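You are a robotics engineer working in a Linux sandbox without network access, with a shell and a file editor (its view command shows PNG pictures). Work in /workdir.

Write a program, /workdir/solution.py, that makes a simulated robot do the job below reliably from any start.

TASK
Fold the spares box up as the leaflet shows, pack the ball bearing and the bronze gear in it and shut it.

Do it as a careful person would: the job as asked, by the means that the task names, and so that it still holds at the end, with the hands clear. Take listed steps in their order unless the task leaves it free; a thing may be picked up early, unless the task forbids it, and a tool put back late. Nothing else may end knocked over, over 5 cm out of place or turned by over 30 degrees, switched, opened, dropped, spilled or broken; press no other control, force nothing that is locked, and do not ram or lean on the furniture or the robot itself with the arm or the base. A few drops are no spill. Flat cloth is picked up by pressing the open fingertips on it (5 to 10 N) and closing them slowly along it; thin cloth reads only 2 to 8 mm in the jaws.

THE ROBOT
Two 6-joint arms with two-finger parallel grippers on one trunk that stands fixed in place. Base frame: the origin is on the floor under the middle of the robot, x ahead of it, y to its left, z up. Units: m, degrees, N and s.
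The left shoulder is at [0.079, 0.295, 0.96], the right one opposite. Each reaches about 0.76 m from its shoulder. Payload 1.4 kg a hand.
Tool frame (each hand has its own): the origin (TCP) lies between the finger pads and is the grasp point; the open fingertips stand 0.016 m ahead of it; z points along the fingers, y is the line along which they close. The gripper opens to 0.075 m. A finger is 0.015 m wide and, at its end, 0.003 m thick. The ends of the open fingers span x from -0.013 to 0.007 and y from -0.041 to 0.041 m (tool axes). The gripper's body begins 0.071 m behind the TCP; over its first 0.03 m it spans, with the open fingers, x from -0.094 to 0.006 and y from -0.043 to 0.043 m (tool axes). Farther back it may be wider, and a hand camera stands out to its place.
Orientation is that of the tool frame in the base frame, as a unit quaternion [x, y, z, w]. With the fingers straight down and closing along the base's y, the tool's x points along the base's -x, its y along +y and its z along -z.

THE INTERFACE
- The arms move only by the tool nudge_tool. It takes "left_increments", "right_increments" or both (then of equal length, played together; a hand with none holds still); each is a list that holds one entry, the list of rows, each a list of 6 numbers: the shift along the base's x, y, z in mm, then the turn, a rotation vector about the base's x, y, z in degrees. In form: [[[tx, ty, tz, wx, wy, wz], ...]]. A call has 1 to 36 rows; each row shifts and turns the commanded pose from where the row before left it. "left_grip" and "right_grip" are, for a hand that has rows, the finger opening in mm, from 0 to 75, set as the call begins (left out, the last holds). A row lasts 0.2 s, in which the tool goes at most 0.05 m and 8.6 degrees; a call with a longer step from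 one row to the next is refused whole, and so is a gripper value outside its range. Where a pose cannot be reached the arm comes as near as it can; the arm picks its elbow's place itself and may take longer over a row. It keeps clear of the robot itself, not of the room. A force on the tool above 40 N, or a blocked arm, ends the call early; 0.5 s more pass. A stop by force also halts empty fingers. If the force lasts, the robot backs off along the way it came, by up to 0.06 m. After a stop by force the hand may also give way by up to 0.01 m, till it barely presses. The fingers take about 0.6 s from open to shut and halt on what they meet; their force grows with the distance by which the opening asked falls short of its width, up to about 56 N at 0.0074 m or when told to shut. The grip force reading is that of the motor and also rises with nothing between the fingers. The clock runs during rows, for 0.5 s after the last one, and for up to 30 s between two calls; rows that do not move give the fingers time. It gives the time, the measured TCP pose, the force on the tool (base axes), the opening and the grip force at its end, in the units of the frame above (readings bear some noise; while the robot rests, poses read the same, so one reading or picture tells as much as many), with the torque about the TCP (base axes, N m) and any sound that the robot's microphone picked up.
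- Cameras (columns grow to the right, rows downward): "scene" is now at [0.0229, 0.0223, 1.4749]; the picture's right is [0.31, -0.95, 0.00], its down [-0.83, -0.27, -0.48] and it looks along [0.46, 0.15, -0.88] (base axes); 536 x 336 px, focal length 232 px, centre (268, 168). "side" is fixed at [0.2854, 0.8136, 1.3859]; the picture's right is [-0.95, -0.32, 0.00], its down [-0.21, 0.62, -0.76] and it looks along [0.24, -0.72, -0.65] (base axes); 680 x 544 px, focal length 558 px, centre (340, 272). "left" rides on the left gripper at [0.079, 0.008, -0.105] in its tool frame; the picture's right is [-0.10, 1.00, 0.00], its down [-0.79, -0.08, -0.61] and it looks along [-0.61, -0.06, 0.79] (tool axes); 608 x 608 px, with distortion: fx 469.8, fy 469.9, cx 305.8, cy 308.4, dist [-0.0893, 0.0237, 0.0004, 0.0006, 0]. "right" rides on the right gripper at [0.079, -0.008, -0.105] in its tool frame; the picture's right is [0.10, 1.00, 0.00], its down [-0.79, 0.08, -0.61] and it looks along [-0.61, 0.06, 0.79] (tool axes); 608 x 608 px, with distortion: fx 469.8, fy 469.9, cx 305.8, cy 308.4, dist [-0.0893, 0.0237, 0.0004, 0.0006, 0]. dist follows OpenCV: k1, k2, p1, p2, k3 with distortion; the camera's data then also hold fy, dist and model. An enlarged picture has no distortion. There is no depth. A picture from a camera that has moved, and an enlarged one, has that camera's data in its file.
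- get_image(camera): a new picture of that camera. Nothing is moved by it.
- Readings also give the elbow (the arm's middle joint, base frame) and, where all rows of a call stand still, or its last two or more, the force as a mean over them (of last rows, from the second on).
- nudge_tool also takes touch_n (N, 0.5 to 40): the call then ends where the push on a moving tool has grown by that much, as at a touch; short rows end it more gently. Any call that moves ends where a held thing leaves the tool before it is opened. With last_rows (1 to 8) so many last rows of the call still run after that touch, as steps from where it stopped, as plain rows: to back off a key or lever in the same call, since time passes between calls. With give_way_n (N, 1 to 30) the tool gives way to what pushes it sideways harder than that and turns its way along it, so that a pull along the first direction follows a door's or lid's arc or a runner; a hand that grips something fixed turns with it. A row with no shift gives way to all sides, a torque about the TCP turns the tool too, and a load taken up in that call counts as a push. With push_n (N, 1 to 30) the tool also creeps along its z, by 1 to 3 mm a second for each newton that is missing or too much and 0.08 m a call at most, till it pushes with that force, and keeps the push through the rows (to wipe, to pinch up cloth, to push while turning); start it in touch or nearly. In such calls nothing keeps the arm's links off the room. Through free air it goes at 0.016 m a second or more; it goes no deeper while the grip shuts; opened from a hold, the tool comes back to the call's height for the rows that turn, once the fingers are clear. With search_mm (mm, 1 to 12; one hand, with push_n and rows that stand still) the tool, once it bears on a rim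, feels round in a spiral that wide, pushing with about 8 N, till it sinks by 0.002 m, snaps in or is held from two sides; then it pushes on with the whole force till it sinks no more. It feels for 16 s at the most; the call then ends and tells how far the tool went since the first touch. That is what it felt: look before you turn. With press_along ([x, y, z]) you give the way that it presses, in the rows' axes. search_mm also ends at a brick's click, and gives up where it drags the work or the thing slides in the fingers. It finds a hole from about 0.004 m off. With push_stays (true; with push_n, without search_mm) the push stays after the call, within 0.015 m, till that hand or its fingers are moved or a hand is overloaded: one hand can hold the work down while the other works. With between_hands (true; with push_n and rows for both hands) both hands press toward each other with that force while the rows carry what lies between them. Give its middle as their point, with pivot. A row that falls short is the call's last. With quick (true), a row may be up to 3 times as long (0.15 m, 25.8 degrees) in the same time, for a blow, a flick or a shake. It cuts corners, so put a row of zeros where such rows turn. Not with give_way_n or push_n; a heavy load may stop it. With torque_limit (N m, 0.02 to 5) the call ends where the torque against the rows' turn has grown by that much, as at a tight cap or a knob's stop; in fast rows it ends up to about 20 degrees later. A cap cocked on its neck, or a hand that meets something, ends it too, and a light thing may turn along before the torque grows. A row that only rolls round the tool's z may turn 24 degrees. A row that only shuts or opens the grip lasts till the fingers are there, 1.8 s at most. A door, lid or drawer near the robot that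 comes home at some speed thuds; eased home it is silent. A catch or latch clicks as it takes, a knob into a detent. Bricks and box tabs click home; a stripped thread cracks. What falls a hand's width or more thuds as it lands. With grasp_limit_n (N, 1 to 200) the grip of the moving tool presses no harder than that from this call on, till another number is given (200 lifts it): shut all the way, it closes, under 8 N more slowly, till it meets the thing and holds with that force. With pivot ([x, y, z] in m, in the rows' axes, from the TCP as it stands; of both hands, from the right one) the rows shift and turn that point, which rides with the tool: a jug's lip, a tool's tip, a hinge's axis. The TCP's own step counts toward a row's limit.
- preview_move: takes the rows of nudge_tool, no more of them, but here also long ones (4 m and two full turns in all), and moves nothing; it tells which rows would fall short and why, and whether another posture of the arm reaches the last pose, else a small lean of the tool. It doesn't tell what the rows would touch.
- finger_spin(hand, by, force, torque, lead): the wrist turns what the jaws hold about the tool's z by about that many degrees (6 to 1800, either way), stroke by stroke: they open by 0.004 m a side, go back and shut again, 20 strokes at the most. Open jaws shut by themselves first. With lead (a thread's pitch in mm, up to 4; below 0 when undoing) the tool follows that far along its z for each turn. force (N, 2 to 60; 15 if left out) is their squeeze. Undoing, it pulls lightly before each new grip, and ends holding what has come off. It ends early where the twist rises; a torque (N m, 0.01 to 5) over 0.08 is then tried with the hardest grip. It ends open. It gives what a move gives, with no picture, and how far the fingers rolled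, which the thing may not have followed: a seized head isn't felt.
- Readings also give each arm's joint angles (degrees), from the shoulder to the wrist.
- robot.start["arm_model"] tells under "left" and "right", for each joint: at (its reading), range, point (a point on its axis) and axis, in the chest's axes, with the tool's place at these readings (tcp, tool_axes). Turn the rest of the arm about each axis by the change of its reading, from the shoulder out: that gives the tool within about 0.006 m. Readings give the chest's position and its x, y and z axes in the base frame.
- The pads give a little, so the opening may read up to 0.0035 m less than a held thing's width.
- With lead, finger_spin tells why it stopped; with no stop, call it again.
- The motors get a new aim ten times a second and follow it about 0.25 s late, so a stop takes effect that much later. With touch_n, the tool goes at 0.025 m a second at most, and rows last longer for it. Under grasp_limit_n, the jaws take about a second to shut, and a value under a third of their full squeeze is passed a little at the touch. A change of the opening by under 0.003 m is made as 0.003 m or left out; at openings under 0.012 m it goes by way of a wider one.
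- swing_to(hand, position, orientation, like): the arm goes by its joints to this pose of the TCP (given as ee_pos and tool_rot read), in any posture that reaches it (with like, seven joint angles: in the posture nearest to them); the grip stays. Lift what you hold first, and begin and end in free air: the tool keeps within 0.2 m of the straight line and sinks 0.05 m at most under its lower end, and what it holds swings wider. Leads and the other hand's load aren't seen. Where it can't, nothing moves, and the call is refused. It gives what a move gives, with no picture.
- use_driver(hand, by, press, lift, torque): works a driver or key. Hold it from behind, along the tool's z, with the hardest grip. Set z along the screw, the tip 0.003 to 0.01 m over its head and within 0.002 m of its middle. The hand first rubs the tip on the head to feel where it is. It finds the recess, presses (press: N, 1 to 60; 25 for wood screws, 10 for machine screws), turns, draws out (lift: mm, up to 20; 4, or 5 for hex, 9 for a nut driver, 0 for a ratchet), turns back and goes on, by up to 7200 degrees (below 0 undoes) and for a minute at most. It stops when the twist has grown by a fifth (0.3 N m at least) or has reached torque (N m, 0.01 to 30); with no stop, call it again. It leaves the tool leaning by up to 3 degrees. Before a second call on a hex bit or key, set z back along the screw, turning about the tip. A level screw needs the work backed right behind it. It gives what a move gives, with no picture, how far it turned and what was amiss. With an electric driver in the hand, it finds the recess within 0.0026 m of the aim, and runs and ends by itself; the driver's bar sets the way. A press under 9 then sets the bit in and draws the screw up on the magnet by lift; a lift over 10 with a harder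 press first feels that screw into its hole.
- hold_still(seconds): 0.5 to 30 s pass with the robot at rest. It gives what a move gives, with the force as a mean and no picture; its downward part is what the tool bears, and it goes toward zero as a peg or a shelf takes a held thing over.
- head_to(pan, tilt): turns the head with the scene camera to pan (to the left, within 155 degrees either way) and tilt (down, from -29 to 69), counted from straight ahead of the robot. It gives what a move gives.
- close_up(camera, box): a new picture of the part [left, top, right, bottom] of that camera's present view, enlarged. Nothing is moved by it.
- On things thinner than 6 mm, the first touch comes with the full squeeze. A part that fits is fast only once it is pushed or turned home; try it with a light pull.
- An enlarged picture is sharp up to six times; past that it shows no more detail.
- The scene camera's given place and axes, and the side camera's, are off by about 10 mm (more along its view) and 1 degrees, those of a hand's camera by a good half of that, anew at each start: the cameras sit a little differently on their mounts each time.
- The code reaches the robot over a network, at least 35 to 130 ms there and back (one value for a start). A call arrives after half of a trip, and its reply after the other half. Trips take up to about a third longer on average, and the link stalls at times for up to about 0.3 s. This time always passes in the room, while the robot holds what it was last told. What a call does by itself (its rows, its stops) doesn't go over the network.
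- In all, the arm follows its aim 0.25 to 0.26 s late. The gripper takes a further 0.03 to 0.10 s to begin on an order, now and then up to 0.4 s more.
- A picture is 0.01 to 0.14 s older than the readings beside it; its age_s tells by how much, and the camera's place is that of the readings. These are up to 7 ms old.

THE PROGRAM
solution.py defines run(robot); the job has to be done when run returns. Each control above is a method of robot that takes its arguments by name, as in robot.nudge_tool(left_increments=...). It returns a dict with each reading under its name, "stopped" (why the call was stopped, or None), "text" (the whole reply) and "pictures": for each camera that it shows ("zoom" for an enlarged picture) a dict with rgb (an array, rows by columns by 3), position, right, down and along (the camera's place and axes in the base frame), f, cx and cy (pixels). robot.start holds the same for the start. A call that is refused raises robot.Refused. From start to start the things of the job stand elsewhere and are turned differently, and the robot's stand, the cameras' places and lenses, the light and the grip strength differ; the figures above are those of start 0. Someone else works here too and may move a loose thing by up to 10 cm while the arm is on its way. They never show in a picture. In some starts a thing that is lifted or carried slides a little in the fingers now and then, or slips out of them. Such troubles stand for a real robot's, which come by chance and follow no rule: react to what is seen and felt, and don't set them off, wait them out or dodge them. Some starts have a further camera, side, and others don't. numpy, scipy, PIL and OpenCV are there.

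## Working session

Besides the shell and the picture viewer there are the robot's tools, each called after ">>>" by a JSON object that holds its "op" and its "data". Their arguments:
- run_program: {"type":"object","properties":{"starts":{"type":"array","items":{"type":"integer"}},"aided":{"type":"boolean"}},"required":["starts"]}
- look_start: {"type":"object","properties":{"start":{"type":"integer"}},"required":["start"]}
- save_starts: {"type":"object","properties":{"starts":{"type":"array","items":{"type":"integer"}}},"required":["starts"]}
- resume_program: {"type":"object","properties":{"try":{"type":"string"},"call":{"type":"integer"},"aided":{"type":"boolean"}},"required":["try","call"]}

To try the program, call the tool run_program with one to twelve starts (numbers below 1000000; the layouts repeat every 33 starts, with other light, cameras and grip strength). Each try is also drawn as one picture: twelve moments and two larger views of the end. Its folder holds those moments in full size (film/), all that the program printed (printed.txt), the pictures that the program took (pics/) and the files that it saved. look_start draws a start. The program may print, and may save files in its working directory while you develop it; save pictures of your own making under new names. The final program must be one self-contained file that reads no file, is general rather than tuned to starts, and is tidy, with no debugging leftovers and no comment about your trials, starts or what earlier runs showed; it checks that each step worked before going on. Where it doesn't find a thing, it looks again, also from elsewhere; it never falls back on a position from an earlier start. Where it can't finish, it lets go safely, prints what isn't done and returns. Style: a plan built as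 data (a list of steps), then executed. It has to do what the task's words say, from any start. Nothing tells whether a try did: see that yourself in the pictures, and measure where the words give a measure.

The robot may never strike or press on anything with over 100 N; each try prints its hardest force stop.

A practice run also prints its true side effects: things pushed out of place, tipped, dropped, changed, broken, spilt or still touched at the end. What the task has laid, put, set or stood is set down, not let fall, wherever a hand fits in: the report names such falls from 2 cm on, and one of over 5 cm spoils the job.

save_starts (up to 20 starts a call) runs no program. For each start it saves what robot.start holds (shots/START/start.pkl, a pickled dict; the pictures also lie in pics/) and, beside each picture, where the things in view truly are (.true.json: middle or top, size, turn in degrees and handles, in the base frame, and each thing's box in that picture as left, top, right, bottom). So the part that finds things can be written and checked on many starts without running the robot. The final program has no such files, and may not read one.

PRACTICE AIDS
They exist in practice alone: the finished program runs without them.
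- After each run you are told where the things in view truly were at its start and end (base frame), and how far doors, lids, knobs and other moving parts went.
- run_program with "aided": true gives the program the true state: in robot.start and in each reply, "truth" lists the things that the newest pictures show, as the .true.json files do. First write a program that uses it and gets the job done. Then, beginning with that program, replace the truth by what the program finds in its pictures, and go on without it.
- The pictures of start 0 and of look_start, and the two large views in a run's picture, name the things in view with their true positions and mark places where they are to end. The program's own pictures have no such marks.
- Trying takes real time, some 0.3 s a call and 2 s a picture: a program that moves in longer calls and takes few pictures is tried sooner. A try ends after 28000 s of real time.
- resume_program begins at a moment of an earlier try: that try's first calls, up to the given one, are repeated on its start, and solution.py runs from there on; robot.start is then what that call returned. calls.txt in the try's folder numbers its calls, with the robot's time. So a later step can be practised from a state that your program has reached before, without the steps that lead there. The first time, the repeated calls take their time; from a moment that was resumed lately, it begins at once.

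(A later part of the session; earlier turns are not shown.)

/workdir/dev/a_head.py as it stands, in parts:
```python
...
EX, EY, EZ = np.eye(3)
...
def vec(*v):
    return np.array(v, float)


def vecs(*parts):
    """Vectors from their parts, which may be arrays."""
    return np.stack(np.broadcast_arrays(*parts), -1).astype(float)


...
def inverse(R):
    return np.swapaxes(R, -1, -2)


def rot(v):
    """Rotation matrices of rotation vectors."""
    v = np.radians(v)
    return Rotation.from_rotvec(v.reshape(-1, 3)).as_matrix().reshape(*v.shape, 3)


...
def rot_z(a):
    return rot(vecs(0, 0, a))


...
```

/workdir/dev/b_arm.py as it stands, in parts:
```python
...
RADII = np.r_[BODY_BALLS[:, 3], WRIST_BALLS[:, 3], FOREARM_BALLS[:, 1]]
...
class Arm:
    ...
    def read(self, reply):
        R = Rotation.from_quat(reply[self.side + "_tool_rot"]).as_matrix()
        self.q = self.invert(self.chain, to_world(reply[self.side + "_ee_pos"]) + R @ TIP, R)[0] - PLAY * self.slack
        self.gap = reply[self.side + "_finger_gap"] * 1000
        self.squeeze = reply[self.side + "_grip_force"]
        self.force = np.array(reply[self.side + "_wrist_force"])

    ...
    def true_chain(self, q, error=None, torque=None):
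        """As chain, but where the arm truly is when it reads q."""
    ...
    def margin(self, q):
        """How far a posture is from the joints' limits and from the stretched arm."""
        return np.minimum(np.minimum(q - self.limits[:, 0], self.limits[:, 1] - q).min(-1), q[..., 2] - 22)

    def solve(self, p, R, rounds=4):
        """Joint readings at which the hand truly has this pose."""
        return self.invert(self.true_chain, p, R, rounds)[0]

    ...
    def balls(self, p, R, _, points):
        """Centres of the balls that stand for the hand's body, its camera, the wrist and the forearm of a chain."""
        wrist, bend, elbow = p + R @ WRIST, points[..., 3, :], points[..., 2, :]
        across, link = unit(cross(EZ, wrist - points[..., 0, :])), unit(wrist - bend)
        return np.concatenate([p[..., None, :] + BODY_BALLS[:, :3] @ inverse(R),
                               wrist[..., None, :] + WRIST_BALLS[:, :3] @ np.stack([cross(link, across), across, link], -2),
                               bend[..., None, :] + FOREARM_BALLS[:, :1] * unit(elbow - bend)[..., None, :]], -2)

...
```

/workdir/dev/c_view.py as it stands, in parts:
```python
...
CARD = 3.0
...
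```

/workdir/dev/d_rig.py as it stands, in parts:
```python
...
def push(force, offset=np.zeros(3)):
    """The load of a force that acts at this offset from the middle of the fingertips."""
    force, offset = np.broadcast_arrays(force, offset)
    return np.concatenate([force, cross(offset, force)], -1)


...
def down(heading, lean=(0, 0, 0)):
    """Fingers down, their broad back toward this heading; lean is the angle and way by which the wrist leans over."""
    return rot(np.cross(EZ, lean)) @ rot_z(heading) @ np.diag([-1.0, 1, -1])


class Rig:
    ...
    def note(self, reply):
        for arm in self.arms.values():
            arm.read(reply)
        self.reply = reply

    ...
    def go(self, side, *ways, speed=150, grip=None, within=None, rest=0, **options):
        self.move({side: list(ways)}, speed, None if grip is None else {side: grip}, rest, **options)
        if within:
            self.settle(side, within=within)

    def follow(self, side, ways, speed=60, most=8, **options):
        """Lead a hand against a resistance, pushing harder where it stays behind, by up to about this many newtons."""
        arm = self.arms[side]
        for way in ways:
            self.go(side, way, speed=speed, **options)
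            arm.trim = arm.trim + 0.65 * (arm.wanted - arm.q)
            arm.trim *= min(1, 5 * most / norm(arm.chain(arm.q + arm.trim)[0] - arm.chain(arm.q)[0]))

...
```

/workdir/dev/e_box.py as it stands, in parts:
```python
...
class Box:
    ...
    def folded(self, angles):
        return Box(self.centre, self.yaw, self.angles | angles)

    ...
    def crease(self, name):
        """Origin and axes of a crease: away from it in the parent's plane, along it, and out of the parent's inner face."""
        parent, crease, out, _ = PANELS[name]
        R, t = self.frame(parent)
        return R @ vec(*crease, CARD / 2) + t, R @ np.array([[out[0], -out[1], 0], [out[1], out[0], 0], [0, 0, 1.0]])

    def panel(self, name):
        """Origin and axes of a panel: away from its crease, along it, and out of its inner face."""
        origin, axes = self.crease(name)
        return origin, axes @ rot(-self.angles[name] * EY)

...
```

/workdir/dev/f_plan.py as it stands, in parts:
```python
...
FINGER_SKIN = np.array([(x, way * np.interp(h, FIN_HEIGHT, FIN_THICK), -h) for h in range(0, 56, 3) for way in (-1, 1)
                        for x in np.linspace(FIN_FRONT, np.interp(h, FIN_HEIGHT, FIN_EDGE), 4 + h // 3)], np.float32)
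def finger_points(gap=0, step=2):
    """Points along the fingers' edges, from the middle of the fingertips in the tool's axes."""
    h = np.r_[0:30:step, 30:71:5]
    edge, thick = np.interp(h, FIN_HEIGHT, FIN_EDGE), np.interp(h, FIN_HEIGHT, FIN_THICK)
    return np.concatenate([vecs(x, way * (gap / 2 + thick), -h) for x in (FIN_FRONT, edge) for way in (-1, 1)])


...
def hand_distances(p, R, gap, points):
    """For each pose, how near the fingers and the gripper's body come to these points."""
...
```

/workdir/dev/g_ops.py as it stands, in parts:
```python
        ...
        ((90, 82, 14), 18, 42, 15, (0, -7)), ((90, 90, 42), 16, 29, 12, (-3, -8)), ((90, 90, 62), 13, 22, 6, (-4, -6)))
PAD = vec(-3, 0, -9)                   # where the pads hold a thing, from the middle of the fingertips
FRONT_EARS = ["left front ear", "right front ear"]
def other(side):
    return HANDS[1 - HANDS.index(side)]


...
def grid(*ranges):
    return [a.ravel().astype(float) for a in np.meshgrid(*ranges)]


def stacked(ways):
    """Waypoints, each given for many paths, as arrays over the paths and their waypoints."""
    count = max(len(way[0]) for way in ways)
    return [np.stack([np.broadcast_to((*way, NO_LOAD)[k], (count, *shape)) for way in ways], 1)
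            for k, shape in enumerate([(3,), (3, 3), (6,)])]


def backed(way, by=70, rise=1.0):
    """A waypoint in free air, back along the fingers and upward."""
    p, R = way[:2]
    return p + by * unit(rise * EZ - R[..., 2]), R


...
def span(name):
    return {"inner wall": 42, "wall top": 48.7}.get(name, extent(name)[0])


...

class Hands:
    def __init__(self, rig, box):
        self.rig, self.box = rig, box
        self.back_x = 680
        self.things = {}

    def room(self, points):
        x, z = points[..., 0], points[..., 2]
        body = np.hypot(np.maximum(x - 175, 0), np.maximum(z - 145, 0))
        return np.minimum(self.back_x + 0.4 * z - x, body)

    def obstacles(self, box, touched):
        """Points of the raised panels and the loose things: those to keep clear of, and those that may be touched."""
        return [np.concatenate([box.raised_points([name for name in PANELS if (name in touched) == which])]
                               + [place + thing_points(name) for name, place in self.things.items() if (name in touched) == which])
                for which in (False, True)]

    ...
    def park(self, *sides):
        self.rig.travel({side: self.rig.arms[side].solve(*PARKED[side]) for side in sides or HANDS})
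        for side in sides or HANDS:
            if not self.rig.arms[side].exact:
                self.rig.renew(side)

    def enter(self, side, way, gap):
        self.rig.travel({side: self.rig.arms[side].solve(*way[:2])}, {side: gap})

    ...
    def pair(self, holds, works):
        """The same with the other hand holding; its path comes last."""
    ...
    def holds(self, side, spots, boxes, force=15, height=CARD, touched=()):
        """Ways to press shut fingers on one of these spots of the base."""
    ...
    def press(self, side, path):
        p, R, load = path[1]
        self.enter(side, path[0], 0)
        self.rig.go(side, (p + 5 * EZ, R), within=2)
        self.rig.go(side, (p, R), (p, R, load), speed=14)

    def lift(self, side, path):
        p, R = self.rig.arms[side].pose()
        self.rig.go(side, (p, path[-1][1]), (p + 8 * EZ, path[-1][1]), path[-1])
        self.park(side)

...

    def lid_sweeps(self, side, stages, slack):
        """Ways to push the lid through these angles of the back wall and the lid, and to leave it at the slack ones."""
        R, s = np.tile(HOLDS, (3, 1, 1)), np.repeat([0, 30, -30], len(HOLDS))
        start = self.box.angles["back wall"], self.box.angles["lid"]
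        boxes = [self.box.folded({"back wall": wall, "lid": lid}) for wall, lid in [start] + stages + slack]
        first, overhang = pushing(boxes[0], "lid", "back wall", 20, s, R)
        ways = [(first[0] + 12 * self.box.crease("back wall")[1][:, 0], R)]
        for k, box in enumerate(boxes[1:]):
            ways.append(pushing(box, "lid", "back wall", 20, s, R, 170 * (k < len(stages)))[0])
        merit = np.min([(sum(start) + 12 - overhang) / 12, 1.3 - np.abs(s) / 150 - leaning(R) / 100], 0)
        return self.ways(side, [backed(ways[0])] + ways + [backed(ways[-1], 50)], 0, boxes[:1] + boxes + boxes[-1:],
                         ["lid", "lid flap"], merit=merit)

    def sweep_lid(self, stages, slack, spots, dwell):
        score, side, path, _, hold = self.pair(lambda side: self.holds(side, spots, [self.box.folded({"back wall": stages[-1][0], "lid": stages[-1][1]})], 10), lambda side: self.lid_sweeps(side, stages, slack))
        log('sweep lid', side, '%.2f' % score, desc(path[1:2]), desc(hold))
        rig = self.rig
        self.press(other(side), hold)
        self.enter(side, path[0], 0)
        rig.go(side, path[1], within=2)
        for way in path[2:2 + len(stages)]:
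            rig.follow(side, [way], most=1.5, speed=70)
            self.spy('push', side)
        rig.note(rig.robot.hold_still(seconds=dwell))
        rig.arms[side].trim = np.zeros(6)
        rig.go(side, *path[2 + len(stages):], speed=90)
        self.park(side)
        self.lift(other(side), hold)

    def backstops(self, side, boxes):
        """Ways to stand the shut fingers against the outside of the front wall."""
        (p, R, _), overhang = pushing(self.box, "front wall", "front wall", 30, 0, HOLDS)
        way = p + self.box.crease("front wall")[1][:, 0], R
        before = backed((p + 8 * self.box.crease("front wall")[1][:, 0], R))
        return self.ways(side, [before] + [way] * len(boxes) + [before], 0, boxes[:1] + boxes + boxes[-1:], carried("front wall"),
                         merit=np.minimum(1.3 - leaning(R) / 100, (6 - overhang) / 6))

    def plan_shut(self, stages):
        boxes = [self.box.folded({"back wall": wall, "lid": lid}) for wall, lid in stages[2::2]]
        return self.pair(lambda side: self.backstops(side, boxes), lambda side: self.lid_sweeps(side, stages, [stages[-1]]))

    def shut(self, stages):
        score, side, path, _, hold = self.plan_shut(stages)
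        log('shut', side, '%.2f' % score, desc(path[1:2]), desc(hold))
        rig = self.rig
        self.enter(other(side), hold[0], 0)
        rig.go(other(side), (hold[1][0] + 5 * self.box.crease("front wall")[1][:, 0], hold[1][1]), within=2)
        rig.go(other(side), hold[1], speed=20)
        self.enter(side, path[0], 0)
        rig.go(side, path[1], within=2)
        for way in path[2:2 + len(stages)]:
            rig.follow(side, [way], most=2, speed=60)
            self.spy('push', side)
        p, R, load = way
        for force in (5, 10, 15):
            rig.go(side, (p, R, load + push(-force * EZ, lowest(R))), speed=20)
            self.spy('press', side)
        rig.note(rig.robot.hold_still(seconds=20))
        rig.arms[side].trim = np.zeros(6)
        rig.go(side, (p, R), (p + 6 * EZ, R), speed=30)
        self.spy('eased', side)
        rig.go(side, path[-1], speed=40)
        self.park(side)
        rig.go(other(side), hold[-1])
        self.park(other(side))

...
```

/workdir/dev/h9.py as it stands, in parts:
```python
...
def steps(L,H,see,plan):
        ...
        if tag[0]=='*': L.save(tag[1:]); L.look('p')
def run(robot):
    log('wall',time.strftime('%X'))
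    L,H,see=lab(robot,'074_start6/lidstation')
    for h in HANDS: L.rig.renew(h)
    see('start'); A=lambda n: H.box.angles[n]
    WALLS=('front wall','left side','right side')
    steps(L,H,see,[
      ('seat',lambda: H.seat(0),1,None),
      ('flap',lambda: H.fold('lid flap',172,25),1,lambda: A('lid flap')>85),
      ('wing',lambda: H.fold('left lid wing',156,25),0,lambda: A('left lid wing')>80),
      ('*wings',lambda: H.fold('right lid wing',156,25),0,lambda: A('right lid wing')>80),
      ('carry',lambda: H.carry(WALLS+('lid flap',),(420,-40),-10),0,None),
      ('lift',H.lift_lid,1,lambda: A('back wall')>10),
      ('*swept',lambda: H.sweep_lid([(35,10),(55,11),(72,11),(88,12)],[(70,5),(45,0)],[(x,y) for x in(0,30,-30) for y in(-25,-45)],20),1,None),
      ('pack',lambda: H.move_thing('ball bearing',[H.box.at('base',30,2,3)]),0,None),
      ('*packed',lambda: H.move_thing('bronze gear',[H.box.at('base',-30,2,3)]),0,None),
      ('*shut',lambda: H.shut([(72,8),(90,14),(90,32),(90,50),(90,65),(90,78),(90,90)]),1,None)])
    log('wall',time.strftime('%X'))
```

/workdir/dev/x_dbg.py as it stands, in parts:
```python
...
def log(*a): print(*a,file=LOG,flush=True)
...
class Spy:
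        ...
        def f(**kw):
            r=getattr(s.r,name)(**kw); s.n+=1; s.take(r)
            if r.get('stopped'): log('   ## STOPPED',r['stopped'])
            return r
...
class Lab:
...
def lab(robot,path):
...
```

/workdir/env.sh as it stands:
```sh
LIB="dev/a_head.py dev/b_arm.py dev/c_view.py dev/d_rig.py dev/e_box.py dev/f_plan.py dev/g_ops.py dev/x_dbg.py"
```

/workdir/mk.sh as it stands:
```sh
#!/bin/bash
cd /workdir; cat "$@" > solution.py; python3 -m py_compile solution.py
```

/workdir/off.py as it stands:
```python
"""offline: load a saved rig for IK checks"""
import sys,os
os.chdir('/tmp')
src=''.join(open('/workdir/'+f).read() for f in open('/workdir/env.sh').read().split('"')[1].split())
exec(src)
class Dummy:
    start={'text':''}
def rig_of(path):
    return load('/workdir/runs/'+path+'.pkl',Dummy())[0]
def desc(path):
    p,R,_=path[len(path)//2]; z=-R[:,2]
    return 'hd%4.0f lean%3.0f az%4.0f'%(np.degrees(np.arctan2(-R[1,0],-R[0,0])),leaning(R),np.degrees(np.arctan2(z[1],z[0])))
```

View /workdir/runs/077_start6/film.png

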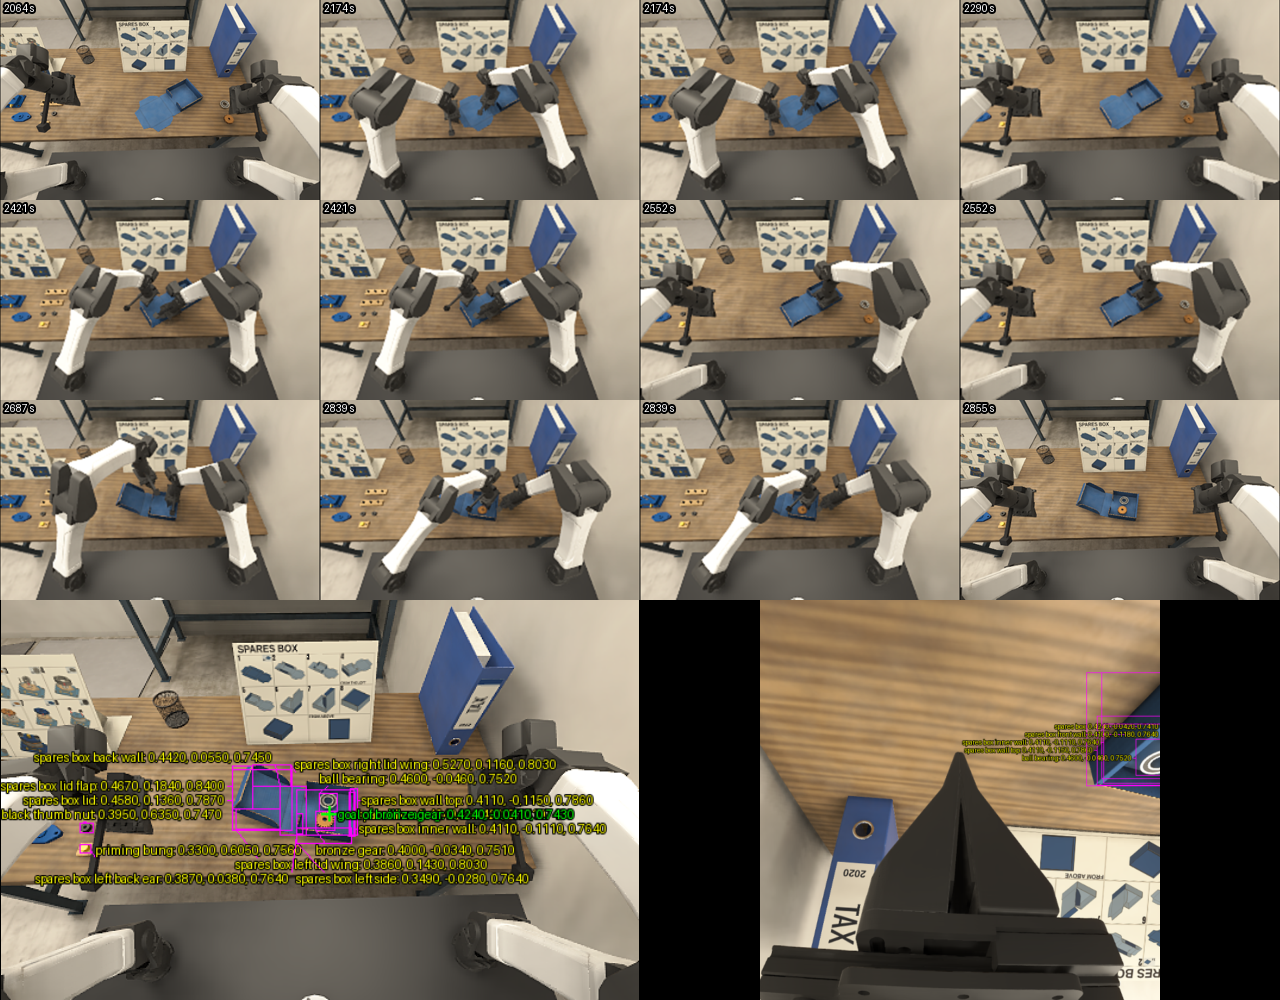

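```bash
cd /workdir; . ./env.sh
python3 - <<'E'
s=open('dev/g_ops.py').read()
a=s.index('    def lid_sweeps'); b=s.index('    def backstops')
s=s[:a]+'''    def lid_sweeps(self, side, stages, slack=()):
        """Ways to push the lid through these stages (the back wall's angle, its own, and how far from its crease the
        finger is), and to let it come back through the slack ones."""
        s, twist, slant, apart, low, high = grid((0, 25, -25), np.arange(-180, 180, 15), (-24, -12, 0, 12, 24), (11, 22, 35), (32, 46), (78, 95))
        wall, lid = self.box.angles["back wall"], self.box.angles["lid"]
        stages = [stage for stage in stages if stage[0] + stage[1] > wall + lid + 8]
        first = wall, lid, np.interp(wall + lid, (35, 50), (122, stages[0][2]))
        axes = self.box.crease("back wall")[1]
        hand = rot(vecs(slant, 0, 0)) @ rot_z(twist) @ down(0)
        ways, boxes, merit = [], [], [1.3 - np.abs(s) / 150 - np.abs(slant) / 120]
        for k, (wall, lid, r) in enumerate([first, *stages, *slack]):
            boxes.append(self.box.folded({"back wall": wall, "lid": lid}))
            R = axes @ rot(vecs(0, 90 - np.clip(wall + lid - apart, low, high), 0)) @ hand
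            p, contact, reach = touching(boxes[-1], "lid", r, s, R)
            inward = boxes[-1].panel("lid")[1][:, 2]
            force = 230 / (reach + 45 * (wall < 88)) * (0 < k <= len(stages))
            ways.append((p - 9 * inward * (k == 0), R, push(force[:, None] * inward, contact)))
            merit.append((25 + 99 * (wall + lid < 60) + r - reach) / 15)
        ends = [backed(way, 165 - r, rise) for way, r, rise in ((ways[0], first[2] - 20, 0), (ways[-1], r, 0 if slack else 1))]
        return self.ways(side, ends[:1] + ways + ends[1:], 0, boxes[:1] + boxes + boxes[-1:], ["lid", "lid flap"], merit=np.min(merit, 0))

    def plan_raise(self):
        spots = [(x, y) for x in (0, 30, -30) for y in (-25, -48)]
        return self.pair(lambda side: self.holds(side, spots, [self.box.folded({"back wall": 92, "lid": 12})], 12),
                         lambda side: self.lid_sweeps(side, RAISING, SINKING))

    def raise_lid(self, dwell):
        score, side, path, _, hold = self.plan_raise()
        log('sweep lid', side, '%.2f' % score, desc(path[1:2]), desc(path[-4:-3]), desc(hold))
        rig = self.rig
        self.press(other(side), hold)
        self.enter(side, path[0], 0)
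        rig.go(side, path[1], within=2.5)
        for way in path[2:-3]:
            rig.follow(side, [way], most=2, speed=70)
            self.spy('push', side)
        rig.follow(side, [way], most=3)
        self.spy('push', side)
        rig.note(rig.robot.hold_still(seconds=dwell))
        rig.arms[side].trim = np.zeros(6)
        rig.go(side, *path[-3:], speed=90)
        self.park(side)
        self.lift(other(side), hold)

'''+s[b:]
a=s.index('    def plan_shut'); b=s.index("        log('shut'")
s=s[:a]+'''    def plan_shut(self):
        boxes = [self.box.folded({"back wall": wall, "lid": lid}) for wall, lid, _ in SHUTTING[2::2]]
        return self.pair(lambda side: self.backstops(side, boxes), lambda side: self.lid_sweeps(side, SHUTTING))

    def shut(self):
        score, side, path, _, hold = self.plan_shut()
'''+s[b:]
s=s.replace("for way in path[2:2 + len(stages)]:\n            rig.follow(side, [way], most=2, speed=60)","for way in path[2:-1]:\n            rig.follow(side, [way], most=2, speed=60)")
s=s.replace("""        rig.note(rig.robot.hold_still(seconds=20))
        rig.arms[side].trim = np.zeros(6)
        rig.go(side, (p, R), (p + 6 * EZ, R), speed=30)
        self.spy('eased', side)
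""","""        rig.note(rig.robot.hold_still(seconds=10))
        rig.arms[side].trim = np.zeros(6)
        rig.go(side, (p, R), (p + 6 * EZ, R), speed=30)
        self.spy('eased', side)
        rig.go(side, (p + 20 * EZ, R), speed=30)
        self.spy('eased', side)
""")
s=s.replace('''PAD = vec''','''# Stages of the lid's way: the back wall's angle, the lid's, and how far from the lid's crease the finger pushes.
RAISING = ((36, 12, 118), (43, 16, 72), (62, 11, 50), (80, 11, 50), (92, 12, 50))
SINKING = ((70, 4, 55), (42, 0, 65))
SHUTTING = ((72, 6, 55), (90, 14, 55), (90, 35, 55), (90, 55, 55), (90, 72, 60), (90, 84, 80), (90, 90, 110))
PAD = vec''')
s=s.replace('''class Hands:''','''def touching(box, name, r, s, R):
    """Where shut fingers touch a panel's outer face with their tips r from its crease: the fingertips' place, the point
    of touch from there, and how far that is from the crease."""
    origin, axes = box.panel(name)
    skin = FINGER_SKIN @ (inverse(R) @ axes).astype(np.float32)
    lead = skin[..., 2] - 2 * np.maximum(skin[..., 0] + r - span(name), 0)
    weight = np.exp(lead - lead.max(1, keepdims=True))
    contact = (weight[:, None] @ skin)[:, 0] / weight.sum(1)[:, None]
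    return origin + vecs(r, s - contact[:, 1], -CARD / 2 - lead.max(1)) @ axes.T, contact @ axes.T, r + contact[:, 0]


class Hands:''')
open('dev/g_ops.py','w').write(s)
E
cat > /tmp/o2.py <<'E'
exec(open('/workdir/off.py').read())
import time
L=Lab(Dummy(),'077_start6/packed'); H=Hands(L.rig,L.box)
H.things={'ball bearing':vec(460,-46,3),'bronze gear':vec(400,-34,3)}
def show(tag,r):
    print(tag,'%.2f'%r[0],r[1],desc(r[2][1:2]) if r[2] else '',desc(r[2][-4:-3]),desc(r[4]) if len(r)>4 and r[4] else '',flush=True)
    for p,R,l in r[2]: print('   ',rot_z(H.box.yaw).T@(p-H.box.centre),desc([(p,R,l)]),l[:3])
for a in ((10,21),(11,-1)):
    H.box.angles['back wall'],H.box.angles['lid']=a
    t=time.time(); show('raise',H.plan_raise()); print(time.time()-t)
H.box.angles['back wall'],H.box.angles['lid']=50,10
t=time.time(); show('shut',H.plan_shut()); print(time.time()-t)
E
python3 /tmp/o2.py
```

```text
raise 0.07 left hd  79 lean 59 az  94 hd  79 lean 24 az 110 hd -15 lean 12 az 180
    [-10.4 286.7  89.9] hd  79 lean 59 az  94 [0. 0. 0.]
    [  2.7 234.4  57.3] hd  79 lean 59 az  94 [-0. -0.  0.]
    [  1.1 197.8 110.4] hd  79 lean 59 az  94 [-0.2 -1.   0.9]
    [  0.9 153.   90. ] hd  79 lean 59 az  94 [-0.3 -1.6  1. ]
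    [  1.  119.2  87. ] hd  79 lean 53 az  95 [-0.4 -2.2  0.7]
    [ 1.  90.7 95.9] hd  79 lean 36 az 100 [-0.4 -2.3 -0. ]
    [ 1.  69.8 96.7] hd  79 lean 24 az 110 [-0.8 -4.1 -1. ]
    [  1.  114.   94.7] hd  79 lean 52 az  95 [-0. -0.  0.]
    [  1.5 163.7  69.2] hd  79 lean 59 az  94 [-0. -0.  0.]
    [-19.3 246.6 121. ] hd  79 lean 59 az  94 [0. 0. 0.]
1.512096643447876Traceback (most recent call last):
  File "/tmp/o2.py", line 10, in <module>
    t=time.time(); show('raise',H.plan_raise()); print(time.time()-t)
                   ~~~~^^^^^^^^^^^^^^^^^^^^^^^^
  File "/tmp/o2.py", line 6, in show
    print(tag,'%.2f'%r[0],r[1],desc(r[2][1:2]) if r[2] else '',desc(r[2][-4:-3]),desc(r[4]) if len(r)>4 and r[4] else '',flush=True)
                                                                    ~~~~^^^^^^^
TypeError: 'NoneType' object is not subscriptable
```

```bash
cd /workdir; cat >> dev/x_dbg.py <<'E'
def why(H,side,path,gaps,boxes,touched):
    """per-stage marks of one path"""
    arm=H.rig.arms[side]; gaps=np.broadcast_to(gaps,len(path))
    for k,((p,R,l),gap,box) in enumerate(zip(path,gaps,boxes)):
        q=arm.solve(p[None],R[None]); P,RR,ax,pts=arm.true_chain(q); balls=arm.balls(P,RR,ax,pts); f=finger_points(gap)
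        o=['q',q[0].round(),'table %.0f(%d)'%((balls[0,:,2]-RADII).min(),(balls[0,:,2]-RADII).argmin()),'room %.0f(%d)'%((H.room(balls)[0]-RADII).min(),(H.room(balls)[0]-RADII).argmin()),'fin %.0f'%(P[:,2]+(RR[:,2]@f[f[:,2]<-20].T).min(1))[0]]
        for points in H.obstacles(box,touched if 0<k<len(path)-1 else ()):
            if len(points):
                a,b=hand_distances(P,RR,gap,points); r=cKDTree(points).query(balls[0,10:])[0]-RADII[10:]
                o.append('| f%.0f b%.0f r%.0f(%d)'%(a[0],b[0],r.min(),r.argmin()+10))
        print('  ',k,*o)
def explain(H,fn,n=1):
    old=H.ways
    def ways(side,w,gaps,boxes,touched,**o):
        r=old(side,w,gaps,boxes,touched,**o); print(side,len(r.score),r.score[:3],r.marks[:1]*1.0)
        if not len(r.score):
            P,R,l=stacked(w); m=np.broadcast_to(o.get('merit',1),len(P)); arm=H.rig.arms[side]; mg=arm.margin(arm.solve(P,R)).min(1)
            i=np.argmax(np.minimum(m,(mg-4)/14)); print('merit',m[i],m.max(),'margin',mg[i],desc(list(zip(P[i],R[i],l[i])))); why(H,side,list(zip(P[i],R[i],l[i])),gaps,boxes,touched)
        for i in range(min(n,len(r.score))): print(desc(r.path(i))); why(H,side,r.path(i),gaps,boxes,touched)
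        return r
    H.ways=ways
    try: return fn()
    finally: del H.ways
E
cat > /tmp/o2.py <<'E'
exec(open('/workdir/off.py').read())
import time
L=Lab(Dummy(),'077_start6/packed'); H=Hands(L.rig,L.box)
H.things={'ball bearing':vec(460,-46,3),'bronze gear':vec(400,-34,3)}
for a in ((10,21),(11,-1)):
    H.box.angles['back wall'],H.box.angles['lid']=a
    explain(H,lambda: H.lid_sweeps('left',RAISING,SINKING))
H.box.angles['back wall'],H.box.angles['lid']=50,10
explain(H,lambda: H.lid_sweeps('left',SHUTTING))
E
python3 /tmp/o2.py
```

```text
left 68 [0.1 0.1 0.1] [[1.2 0.5 1.3 0.1]]
hd  79 lean 36 az 100
   0 q [-15.  57.  83.  60.  36.  57.] table 40(4) room 170(15) fin 45 | f12 b98 r163(12)
   1 q [-8. 57. 91. 41. 34. 70.] table 7(4) room 154(15) fin 12 | f12 b43 r119(12) | f10 b35 r102(12)
   2 q [-3. 46. 99. 37. 33. 79.] table 60(4) room 185(15) fin 65 | f12 b42 r119(12) | f4 b35 r102(12)
   3 q [  3.  46. 106.  19.  34.  92.] table 40(4) room 191(15) fin 45 | f12 b20 r81(12) | f2 b20 r61(12)
   4 q [  9.  42. 110.  12.  41.  99.] table 49(4) room 211(15) fin 53 | f12 b25 r70(12) | f5 b24 r50(12)
   5 q [ 18.  33. 107.  21.  61. 103.] table 96(4) room 212(7) fin 96 | f12 b25 r70(12) | f5 b24 r50(12)
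   6 q [ 26.  32. 102.  29.  75. 107.] table 123(8) room 207(7) fin 106 | f12 b25 r70(12) | f5 b24 r50(12)
   7 q [ 10.  40. 110.  13.  42. 100.] table 59(4) room 216(17) fin 62 | f12 b24 r73(12) | f4 b24 r53(12)
   8 q [  2.  50. 104.  19.  34.  89.] table 19(4) room 179(15) fin 24 | f12 b14 r72(12) | f3 b9 r49(12)
   9 q [-11.  47.  95.  52.  35.  65.] table 71(4) room 198(15) fin 76 | f12 b82 r144(12)
left 0 [] []
merit 1.2 1.3 margin 29.661832260835055 hd -17 lean 36 az 100
   0 q [-13.  60.  79.  58.  35. -44.] table 42(5) room 147(15) fin 34 | f12 b86 r147(12)
   1 q [ -6.  61.  86.  39.  34. -31.] table 9(5) room 131(15) fin 1 | f12 b35 r95(12) | f7 b23 r87(12)
   2 q [  1.  42.  90.  41.  34. -18.] table 123(5) room 175(11) fin 115 | f12 b46 r100(12) | f2 b38 r93(12)
   3 q [ 7. 41. 99. 24. 35. -6.] table 103(5) room 162(11) fin 95 | f12 b28 r71(12) | f2 b5 r67(12)
   4 q [14. 40. 98. 21. 42.  1.] table 108(5) room 166(11) fin 94 | f12 b21 r74(12) | f2 b3 r73(12)
   5 q [23. 37. 91. 31. 63.  4.] table 131(8) room 160(11) fin 108 | f12 b21 r74(12) | f2 b3 r73(12)
   6 q [31. 40. 82. 40. 77.  7.] table 135(8) room 157(11) fin 112 | f12 b21 r74(12) | f2 b3 r73(12)
   7 q [15. 39. 97. 22. 44.  2.] table 117(5) room 165(11) fin 102 | f12 b25 r74(12) | f3 b4 r74(12)
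   8 q [  4.  43. 105.  23.  34. -13.] table 69(5) room 143(11) fin 60 | f12 b3 r72(12) | f-2 b-5 r68(12)
   9 q [ -9.  41.  94.  56.  34. -37.] table 120(5) room 138(11) fin 112 | f12 b93 r154(12)
left 150 [1.2 1.2 1.1] [[1.2 1.3 1.3 1.3]]
hd  50 lean 17 az 125
   0 q [-11.  46.  87.  61.  35.  34.] table 99(4) room 193(15) fin 102 | f12 b117 r171(11)
   1 q [  5.  50. 100.  19.  34.  64.] table 31(4) room 169(15) fin 35 | f12 b45 r53(11) | f9 b20 r45(11)
   2 q [ 12.  40. 102.  20.  47.  71.] table 77(4) room 198(0) fin 78 | f12 b43 r54(11) | f5 b21 r46(11)
   3 q [25. 35. 93. 34. 75. 76.] table 131(8) room 200(11) fin 114 | f12 b43 r54(11) | f5 b21 r46(11)
   4 q [31. 38. 87. 40. 85. 80.] table 129(8) room 188(11) fin 112 | f12 b46 r62(11) | f5 b30 r56(11)
   5 q [33. 40. 86. 38. 86. 81.] table 116(8) room 181(11) fin 99 | f12 b51 r84(11) | f3 b47 r81(11)
   6 q [35. 42. 86. 36. 86. 83.] table 102(8) room 173(11) fin 85 | f12 b56 r106(11) | f3 b55 r106(11)
   7 q [38. 45. 83. 35. 87. 86.] table 91(8) room 165(11) fin 74 | f12 b51 r121(11) | f2 b51 r120(11)
   8 q [41. 49. 79. 36. 88. 89.] table 83(8) room 157(11) fin 66 | f12 b42 r126(12) | f2 b43 r123(12)
   9 q [41. 42. 77. 44. 88. 89.] table 138(8) room 174(11) fin 121 | f12 b90 r178(12)
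```

```bash
cd /workdir; python3 - <<'E'
s=open('dev/g_ops.py').read()
s=s.replace("np.clip(wall + lid - apart, low, high)","np.clip(wall + lid - apart, low + np.interp(wall + lid, (10, 48), (36, 0)), high)")
s=s.replace("(32, 46), (78, 95))","(34, 44), (78, 95))").replace("SINKING = ((70, 4, 55), (42, 0, 65))","SINKING = ((70, 4, 55), (48, 0, 75))")
s=s.replace("ends = [backed(way, 165 - r, rise) for way, r, rise in ((ways[0], first[2] - 20, 0), (ways[-1], r, 0 if slack else 1))]",
"ends = [backed(way, 190 - r, rise) for way, r, rise in ((ways[0], first[2], 0), (ways[-1], r, 0 if slack else 1))]")
open('dev/g_ops.py','w').write(s)
E
cat >> /tmp/o2.py <<'E'
def show(tag,r):
    print(tag,'%.2f'%r[0],r[1],desc(r[2][1:2]) if r[2] else '',desc(r[2][-4:-3]),desc(r[4]) if len(r)>4 and r[4] else '',flush=True)
show('shut',H.plan_shut())
for a in ((10,21),(11,-1)):
    H.box.angles['back wall'],H.box.angles['lid']=a
    show('raise',H.plan_raise())
E
python3 /tmp/o2.py
```

```text
left 150 [0.7 0.7 0.7] [[0.9 1.3 1.3 0.7]]
hd  65 lean 31 az 131
   0 q [-14.  30. 118.  24.  48.  59.] table 83(4) room 187(7) fin 84 | f12 b92 r145(12)
   1 q [ -6.  39. 119.   7.  49.  70.] table 35(4) room 184(17) fin 36 | f12 b31 r88(12) | f8 b24 r77(12)
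   2 q [ -4.  34. 122.   3.  35.  81.] table 62(4) room 179(17) fin 66 | f12 b38 r98(12) | f3 b31 r90(12)
   3 q [  4.  35. 127. -11.  41.  92.] table 48(4) room 157(17) fin 51 | f12 b21 r55(12) | f2 b17 r47(12)
   4 q [ 14.  28. 128.  -6.  58.  93.] table 74(4) room 161(17) fin 75 | f12 b22 r34(12) | f3 b17 r27(12)
   5 q [ 25.  22. 121.   8.  79.  94.] table 122(8) room 170(11) fin 105 | f12 b22 r34(12) | f3 b17 r27(12)
   6 q [ 34.  22. 114.  19.  94.  96.] table 130(8) room 157(11) fin 113 | f12 b22 r34(12) | f3 b17 r27(12)
   7 q [ 15.  26. 127.  -4.  60.  94.] table 84(4) room 165(17) fin 85 | f12 b21 r39(12) | f3 b16 r32(12)
   8 q [  2.  38. 127. -12.  38.  91.] table 37(4) room 156(17) fin 41 | f12 b17 r56(12) | f1 b11 r48(12)
   9 q [-15.  27. 121.  29.  33.  61.] table 95(4) room 163(7) fin 99 | f12 b108 r161(12)
left 0 [] []
merit 1.2 1.3 margin 25.856169082944362 hd -17 lean 36 az 100
   0 q [  3.  37. 108.  26.  71. -23.] table 51(8) room 137(11) fin 28 | f12 b28 r98(10)
   1 q [  6.  48. 106.  15.  72. -19.] table -11(8) room 147(11) fin -34 | f12 b-2 r60(12) | f-5 b-20 r36(10)
   2 q [  1.  42.  91.  41.  36. -18.] table 125(5) room 174(11) fin 115 | f12 b45 r100(12) | f2 b38 r92(12)
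   3 q [  8.  38. 102.  24.  37.  -7.] table 106(5) room 151(11) fin 95 | f12 b18 r72(12) | f2 b4 r69(12)
   4 q [14. 40. 98. 21. 42.  1.] table 108(5) room 166(11) fin 94 | f12 b21 r74(12) | f2 b3 r73(12)
   5 q [23. 37. 91. 31. 63.  4.] table 131(8) room 160(11) fin 108 | f12 b21 r74(12) | f2 b3 r73(12)
   6 q [31. 40. 82. 40. 77.  7.] table 135(8) room 157(11) fin 112 | f12 b21 r74(12) | f2 b3 r73(12)
   7 q [15. 39. 97. 22. 44.  2.] table 117(5) room 165(11) fin 102 | f12 b25 r74(12) | f3 b4 r74(12)
   8 q [  5.  40. 104.  26.  36. -12.] table 93(5) room 146(11) fin 83 | f12 b11 r76(12) | f2 b4 r71(12)
   9 q [ -9.  37.  91.  62.  36. -37.] table 156(5) room 145(11) fin 145 | f12 b118 r176(12)
left 150 [1.2 1.1 1.1] [[1.2 1.3 1.3 1.3]]
hd  50 lean 17 az 125
   0 q [-11.  44.  87.  61.  36.  35.] table 109(4) room 199(15) fin 112 | f12 b121 r174(11)
   1 q [  5.  49. 100.  20.  36.  63.] table 36(4) room 172(15) fin 39 | f12 b43 r52(11) | f9 b18 r44(11)
   2 q [ 12.  40. 102.  20.  47.  71.] table 77(4) room 198(0) fin 78 | f12 b43 r54(11) | f5 b21 r46(11)
   3 q [25. 35. 93. 34. 75. 76.] table 131(8) room 200(11) fin 114 | f12 b43 r54(11) | f5 b21 r46(11)
   4 q [31. 38. 87. 40. 85. 80.] table 129(8) room 188(11) fin 112 | f12 b46 r62(11) | f5 b30 r56(11)
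   5 q [33. 40. 86. 38. 86. 81.] table 116(8) room 181(11) fin 99 | f12 b51 r84(11) | f3 b47 r81(11)
   6 q [35. 42. 86. 36. 86. 83.] table 102(8) room 173(11) fin 85 | f12 b56 r106(11) | f3 b55 r106(11)
   7 q [38. 45. 83. 35. 87. 86.] table 91(8) room 165(11) fin 74 | f12 b51 r121(11) | f2 b51 r120(11)
   8 q [41. 49. 79. 36. 88. 89.] table 83(8) room 157(11) fin 66 | f12 b42 r126(12) | f2 b43 r123(12)
   9 q [41. 40. 75. 49. 87. 89.] table 163(8) room 186(11) fin 145 | f12 b114 r203(12)
shut 1.00 left hd  44 lean 59 az 108 hd  52 lean 27 az 144 hd -74 lean 24 az -90
raise 0.30 left hd  63 lean 46 az 114 hd  66 lean 25 az 152 hd -15 lean 12 az 180Traceback (most recent call last):
  File "/tmp/o2.py", line 15, in <module>
    show('raise',H.plan_raise())
    ~~~~^^^^^^^^^^^^^^^^^^^^^^^^
  File "/tmp/o2.py", line 11, in show
    print(tag,'%.2f'%r[0],r[1],desc(r[2][1:2]) if r[2] else '',desc(r[2][-4:-3]),desc(r[4]) if len(r)>4 and r[4] else '',flush=True)
                                                                    ~~~~^^^^^^^
TypeError: 'NoneType' object is not subscriptable
```

```bash
cd /workdir; . ./env.sh; sed -i 's/np.interp(wall + lid, (35, 50), (122, stages\[0\]\[2\]))/np.interp(wall + lid, (10, 35, 50), (132, 122, stages[0][2]))/' dev/g_ops.py; cat >> /tmp/o2.py <<'E'
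H.things={}
show('raise',H.plan_raise())
E
python3 /tmp/o2.py | tail -28
python3 - <<'E'
s=open('dev/h9.py').read()
a=s.index('def run(robot)')
s=s[:a]+'''def run(robot):
    log('wall',time.strftime('%X'))
    L,H,see=lab(robot,'077_start6/packed')
    see('start'); A=lambda n: H.box.angles[n]
    steps(L,H,see,[
      ('*swept',lambda: H.raise_lid(20),1,None),
      ('*shut',H.shut,1,None)])
    L.robot.hold_still(seconds=5); see('end')
    log('wall',time.strftime('%X'))
'''
open('dev/h12.py','w').write(s)
E
./mk.sh $LIB dev/h12.py
```

```text
left 12 [-0.2 -0.2 -0.2] [[ 1.1  0.2  1.3 -0.2]]
hd  79 lean 12 az  79
   0 q [-4. 45. 91. 51. 73. 71.] table 74(8) room 184(15) fin 58 | f11 b59 r112(12)
   1 q [-1. 51. 94. 40. 73. 74.] table 19(8) room 166(15) fin 3 | f12 b24 r75(12) | f5 b16 r54(12)
   2 q [-2. 50. 87. 61. 41. 65.] table 74(4) room 177(15) fin 78 | f12 b56 r122(12) | f2 b48 r105(12)
   3 q [ 6. 43. 96. 46. 50. 81.] table 78(4) room 195(15) fin 80 | f12 b12 r80(12) | f2 b12 r59(12)
   4 q [16. 38. 97. 44. 64. 92.] table 105(4) room 213(7) fin 94 | f12 b12 r63(12) | f2 b12 r37(12)
   5 q [ 26.  36.  90.  52.  80. 102.] table 129(8) room 208(7) fin 112 | f12 b13 r63(12) | f2 b14 r37(12)
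   6 q [ 29.  37.  88.  52.  80. 105.] table 130(8) room 204(7) fin 113 | f12 b24 r67(12) | f4 b24 r43(12)
   7 q [17. 37. 96. 45. 65. 93.] table 115(4) room 213(7) fin 102 | f12 b12 r67(12) | f3 b12 r42(12)
   8 q [ 3. 50. 93. 49. 40. 73.] table 49(4) room 174(15) fin 53 | f12 b14 r83(12) | f2 b12 r62(12)
   9 q [-10.  51.  75.  81.  44.  55.] table 119(4) room 185(15) fin 123 | f12 b121 r174(12)
left 150 [1.2 1.1 1.1] [[1.2 1.3 1.3 1.3]]
hd  50 lean 17 az 125
   0 q [-11.  44.  87.  61.  36.  35.] table 109(4) room 199(15) fin 112 | f12 b121 r174(11)
   1 q [  5.  49. 100.  20.  36.  63.] table 36(4) room 172(15) fin 39 | f12 b43 r52(11) | f9 b18 r44(11)
   2 q [ 12.  40. 102.  20.  47.  71.] table 77(4) room 198(0) fin 78 | f12 b43 r54(11) | f5 b21 r46(11)
   3 q [25. 35. 93. 34. 75. 76.] table 131(8) room 200(11) fin 114 | f12 b43 r54(11) | f5 b21 r46(11)
   4 q [31. 38. 87. 40. 85. 80.] table 129(8) room 188(11) fin 112 | f12 b46 r62(11) | f5 b30 r56(11)
   5 q [33. 40. 86. 38. 86. 81.] table 116(8) room 181(11) fin 99 | f12 b51 r84(11) | f3 b47 r81(11)
   6 q [35. 42. 86. 36. 86. 83.] table 102(8) room 173(11) fin 85 | f12 b56 r106(11) | f3 b55 r106(11)
   7 q [38. 45. 83. 35. 87. 86.] table 91(8) room 165(11) fin 74 | f12 b51 r121(11) | f2 b51 r120(11)
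   8 q [41. 49. 79. 36. 88. 89.] table 83(8) room 157(11) fin 66 | f12 b42 r126(12) | f2 b43 r123(12)
   9 q [41. 40. 75. 49. 87. 89.] table 163(8) room 186(11) fin 145 | f12 b114 r203(12)
shut 1.00 left hd  44 lean 59 az 108 hd  52 lean 27 az 144 hd -74 lean 24 az -90
raise 0.30 left hd  63 lean 46 az 114 hd  66 lean 25 az 152 hd -15 lean 12 az 180
raise -0.25 left hd  79 lean 20 az  79 hd  79 lean 12 az  79 hd -15 lean 12 az 180
raise -0.25 left hd  79 lean 20 az  79 hd  79 lean 12 az  79 hd -15 lean 12 az-120
```

>>> {"op": "resume_program", "data": {"try": "077_start6", "call": 1253, "aided": true}}

```text
start 6: the program ran to its end; ended at 2912 s after 73 calls; force stops 0; side effects: none; picture: runs/078_start6/film.png
truly, at the start (base frame, m): spares box middle [0.448, 0.044, 0.741], turned -16.0 degrees; ball bearing middle [0.58, -0.178, 0.749], turned -97.0 degrees; spares box inside top [0.449, 0.046, 0.743], turned -16.0 degrees; bronze gear middle [0.361, -0.182, 0.748], turned 30.0 degrees; spares box left side middle [0.353, 0.072, 0.741], turned to 0.0 degrees (shut 90.0, open 0.0); spares box left back ear middle [0.382, 0.167, 0.741], turned to 0.0 degrees (shut 90.0, open 0.0); spares box inner wall middle [0.406, -0.101, 0.741], turned to 0.0 degrees (shut 90.0, open 0.0); spares box left front ear middle [0.325, -0.026, 0.741], turned to -0.0 degrees (shut 90.0, open 0.0); spares box wall top middle [0.413, -0.076, 0.741], turned to -0.0 degrees (shut 90.0, open 0.0); spares box front wall middle [0.42, -0.051, 0.741], turned to -0.0 degrees (shut 90.0, open 0.0); spares box back wall middle [0.477, 0.139, 0.741], turned to -0.0 degrees (shut 90.0, open 0.0); spares box left lid wing middle [0.419, 0.257, 0.741], turned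 to 0.0 degrees (shut 90.0, open 0.0); spares box right front ear middle [0.515, -0.082, 0.741], turned to -0.0 degrees (shut 90.0, open 0.0); spares box lid middle [0.503, 0.229, 0.741], turned to 0.0 degrees (shut 90.0, open 0.0); spares box right side middle [0.544, 0.016, 0.741], turned to 0.0 degrees (shut 90.0, open 0.0); spares box right back ear middle [0.571, 0.111, 0.741], turned to 0.0 degrees (shut 90.0, open 0.0)
truly, at the end (base frame, m): spares box middle [0.426, -0.052, 0.741], turned -14.0 degrees; ball bearing middle [0.462, -0.059, 0.752], turned -100.0 degrees; spares box inside top [0.426, -0.051, 0.743], turned -14.0 degrees; bronze gear middle [0.404, -0.044, 0.751], turned 26.0 degrees; spares box wall top middle [0.409, -0.124, 0.786], turned to 92.4 degrees (shut 90.0, open 0.0); spares box front wall middle [0.408, -0.127, 0.764], turned to 89.4 degrees (shut 90.0, open 0.0); spares box inner wall middle [0.41, -0.12, 0.764], turned to 86.7 degrees (shut 90.0, open 0.0); spares box left lid wing middle [0.371, 0.028, 0.842], turned to 88.4 degrees (shut 90.0, open 0.0); priming bung middle [0.33, 0.605, 0.756], turned -90.0 degrees; spares box left side middle [0.351, -0.034, 0.764], turned to 89.7 degrees (shut 90.0, open 0.0); pump vane middle [0.465, 0.568, 0.758], turned 0.0 degrees; spares box lid flap middle [0.436, -0.01, 0.905], turned to 98.1 degrees (shut 90.0, open 0.0); spares box lid middle [0.445, 0.027, 0.845], turned to 56.1 degrees (shut 90.0, open 0.0); spares box left back ear middle [0.394, 0.032, 0.764], turned to 88.5 degrees (shut 90.0, open 0.0); black thumb nut middle [0.395, 0.635, 0.747], turned -90.0 degrees; spares box right side middle [0.5, -0.07, 0.764], turned to 89.8 degrees (shut 90.0, open 0.0)
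truly, parts that move: spares box left side turns from 90 (shut) to 0 (open) degrees: 0 at the start, 0 to 89.8 on the way, 89.7 at the end; spares box left back ear turns from 90 (shut) to 0 (open) degrees: 0 at the start, 0 to 124.1 on the way, 88.5 at the end; spares box inner wall turns from 90 (shut) to 0 (open) degrees: 0 at the start, 0 to 86.7 on the way, 86.7 at the end; spares box left front ear turns from 90 (shut) to 0 (open) degrees: -0 at the start, -0 to -0 on the way, -0 at the end; spares box wall top turns from 90 (shut) to 0 (open) degrees: -0 at the start, -0 to 93.1 on the way, 92.4 at the end; spares box front wall turns from 90 (shut) to 0 (open) degrees: -0 at the start, -0 to 89.4 on the way, 89.4 at the end; spares box back wall turns from 90 (shut) to 0 (open) degrees: -0 at the start, -0.1 to 90.9 on the way, 52.1 at the end; spares box left lid wing turns from 90 (shut) to 0 (open) degrees: 0 at the start, 0 to 153.4 on the way, 88.4 at the end
```

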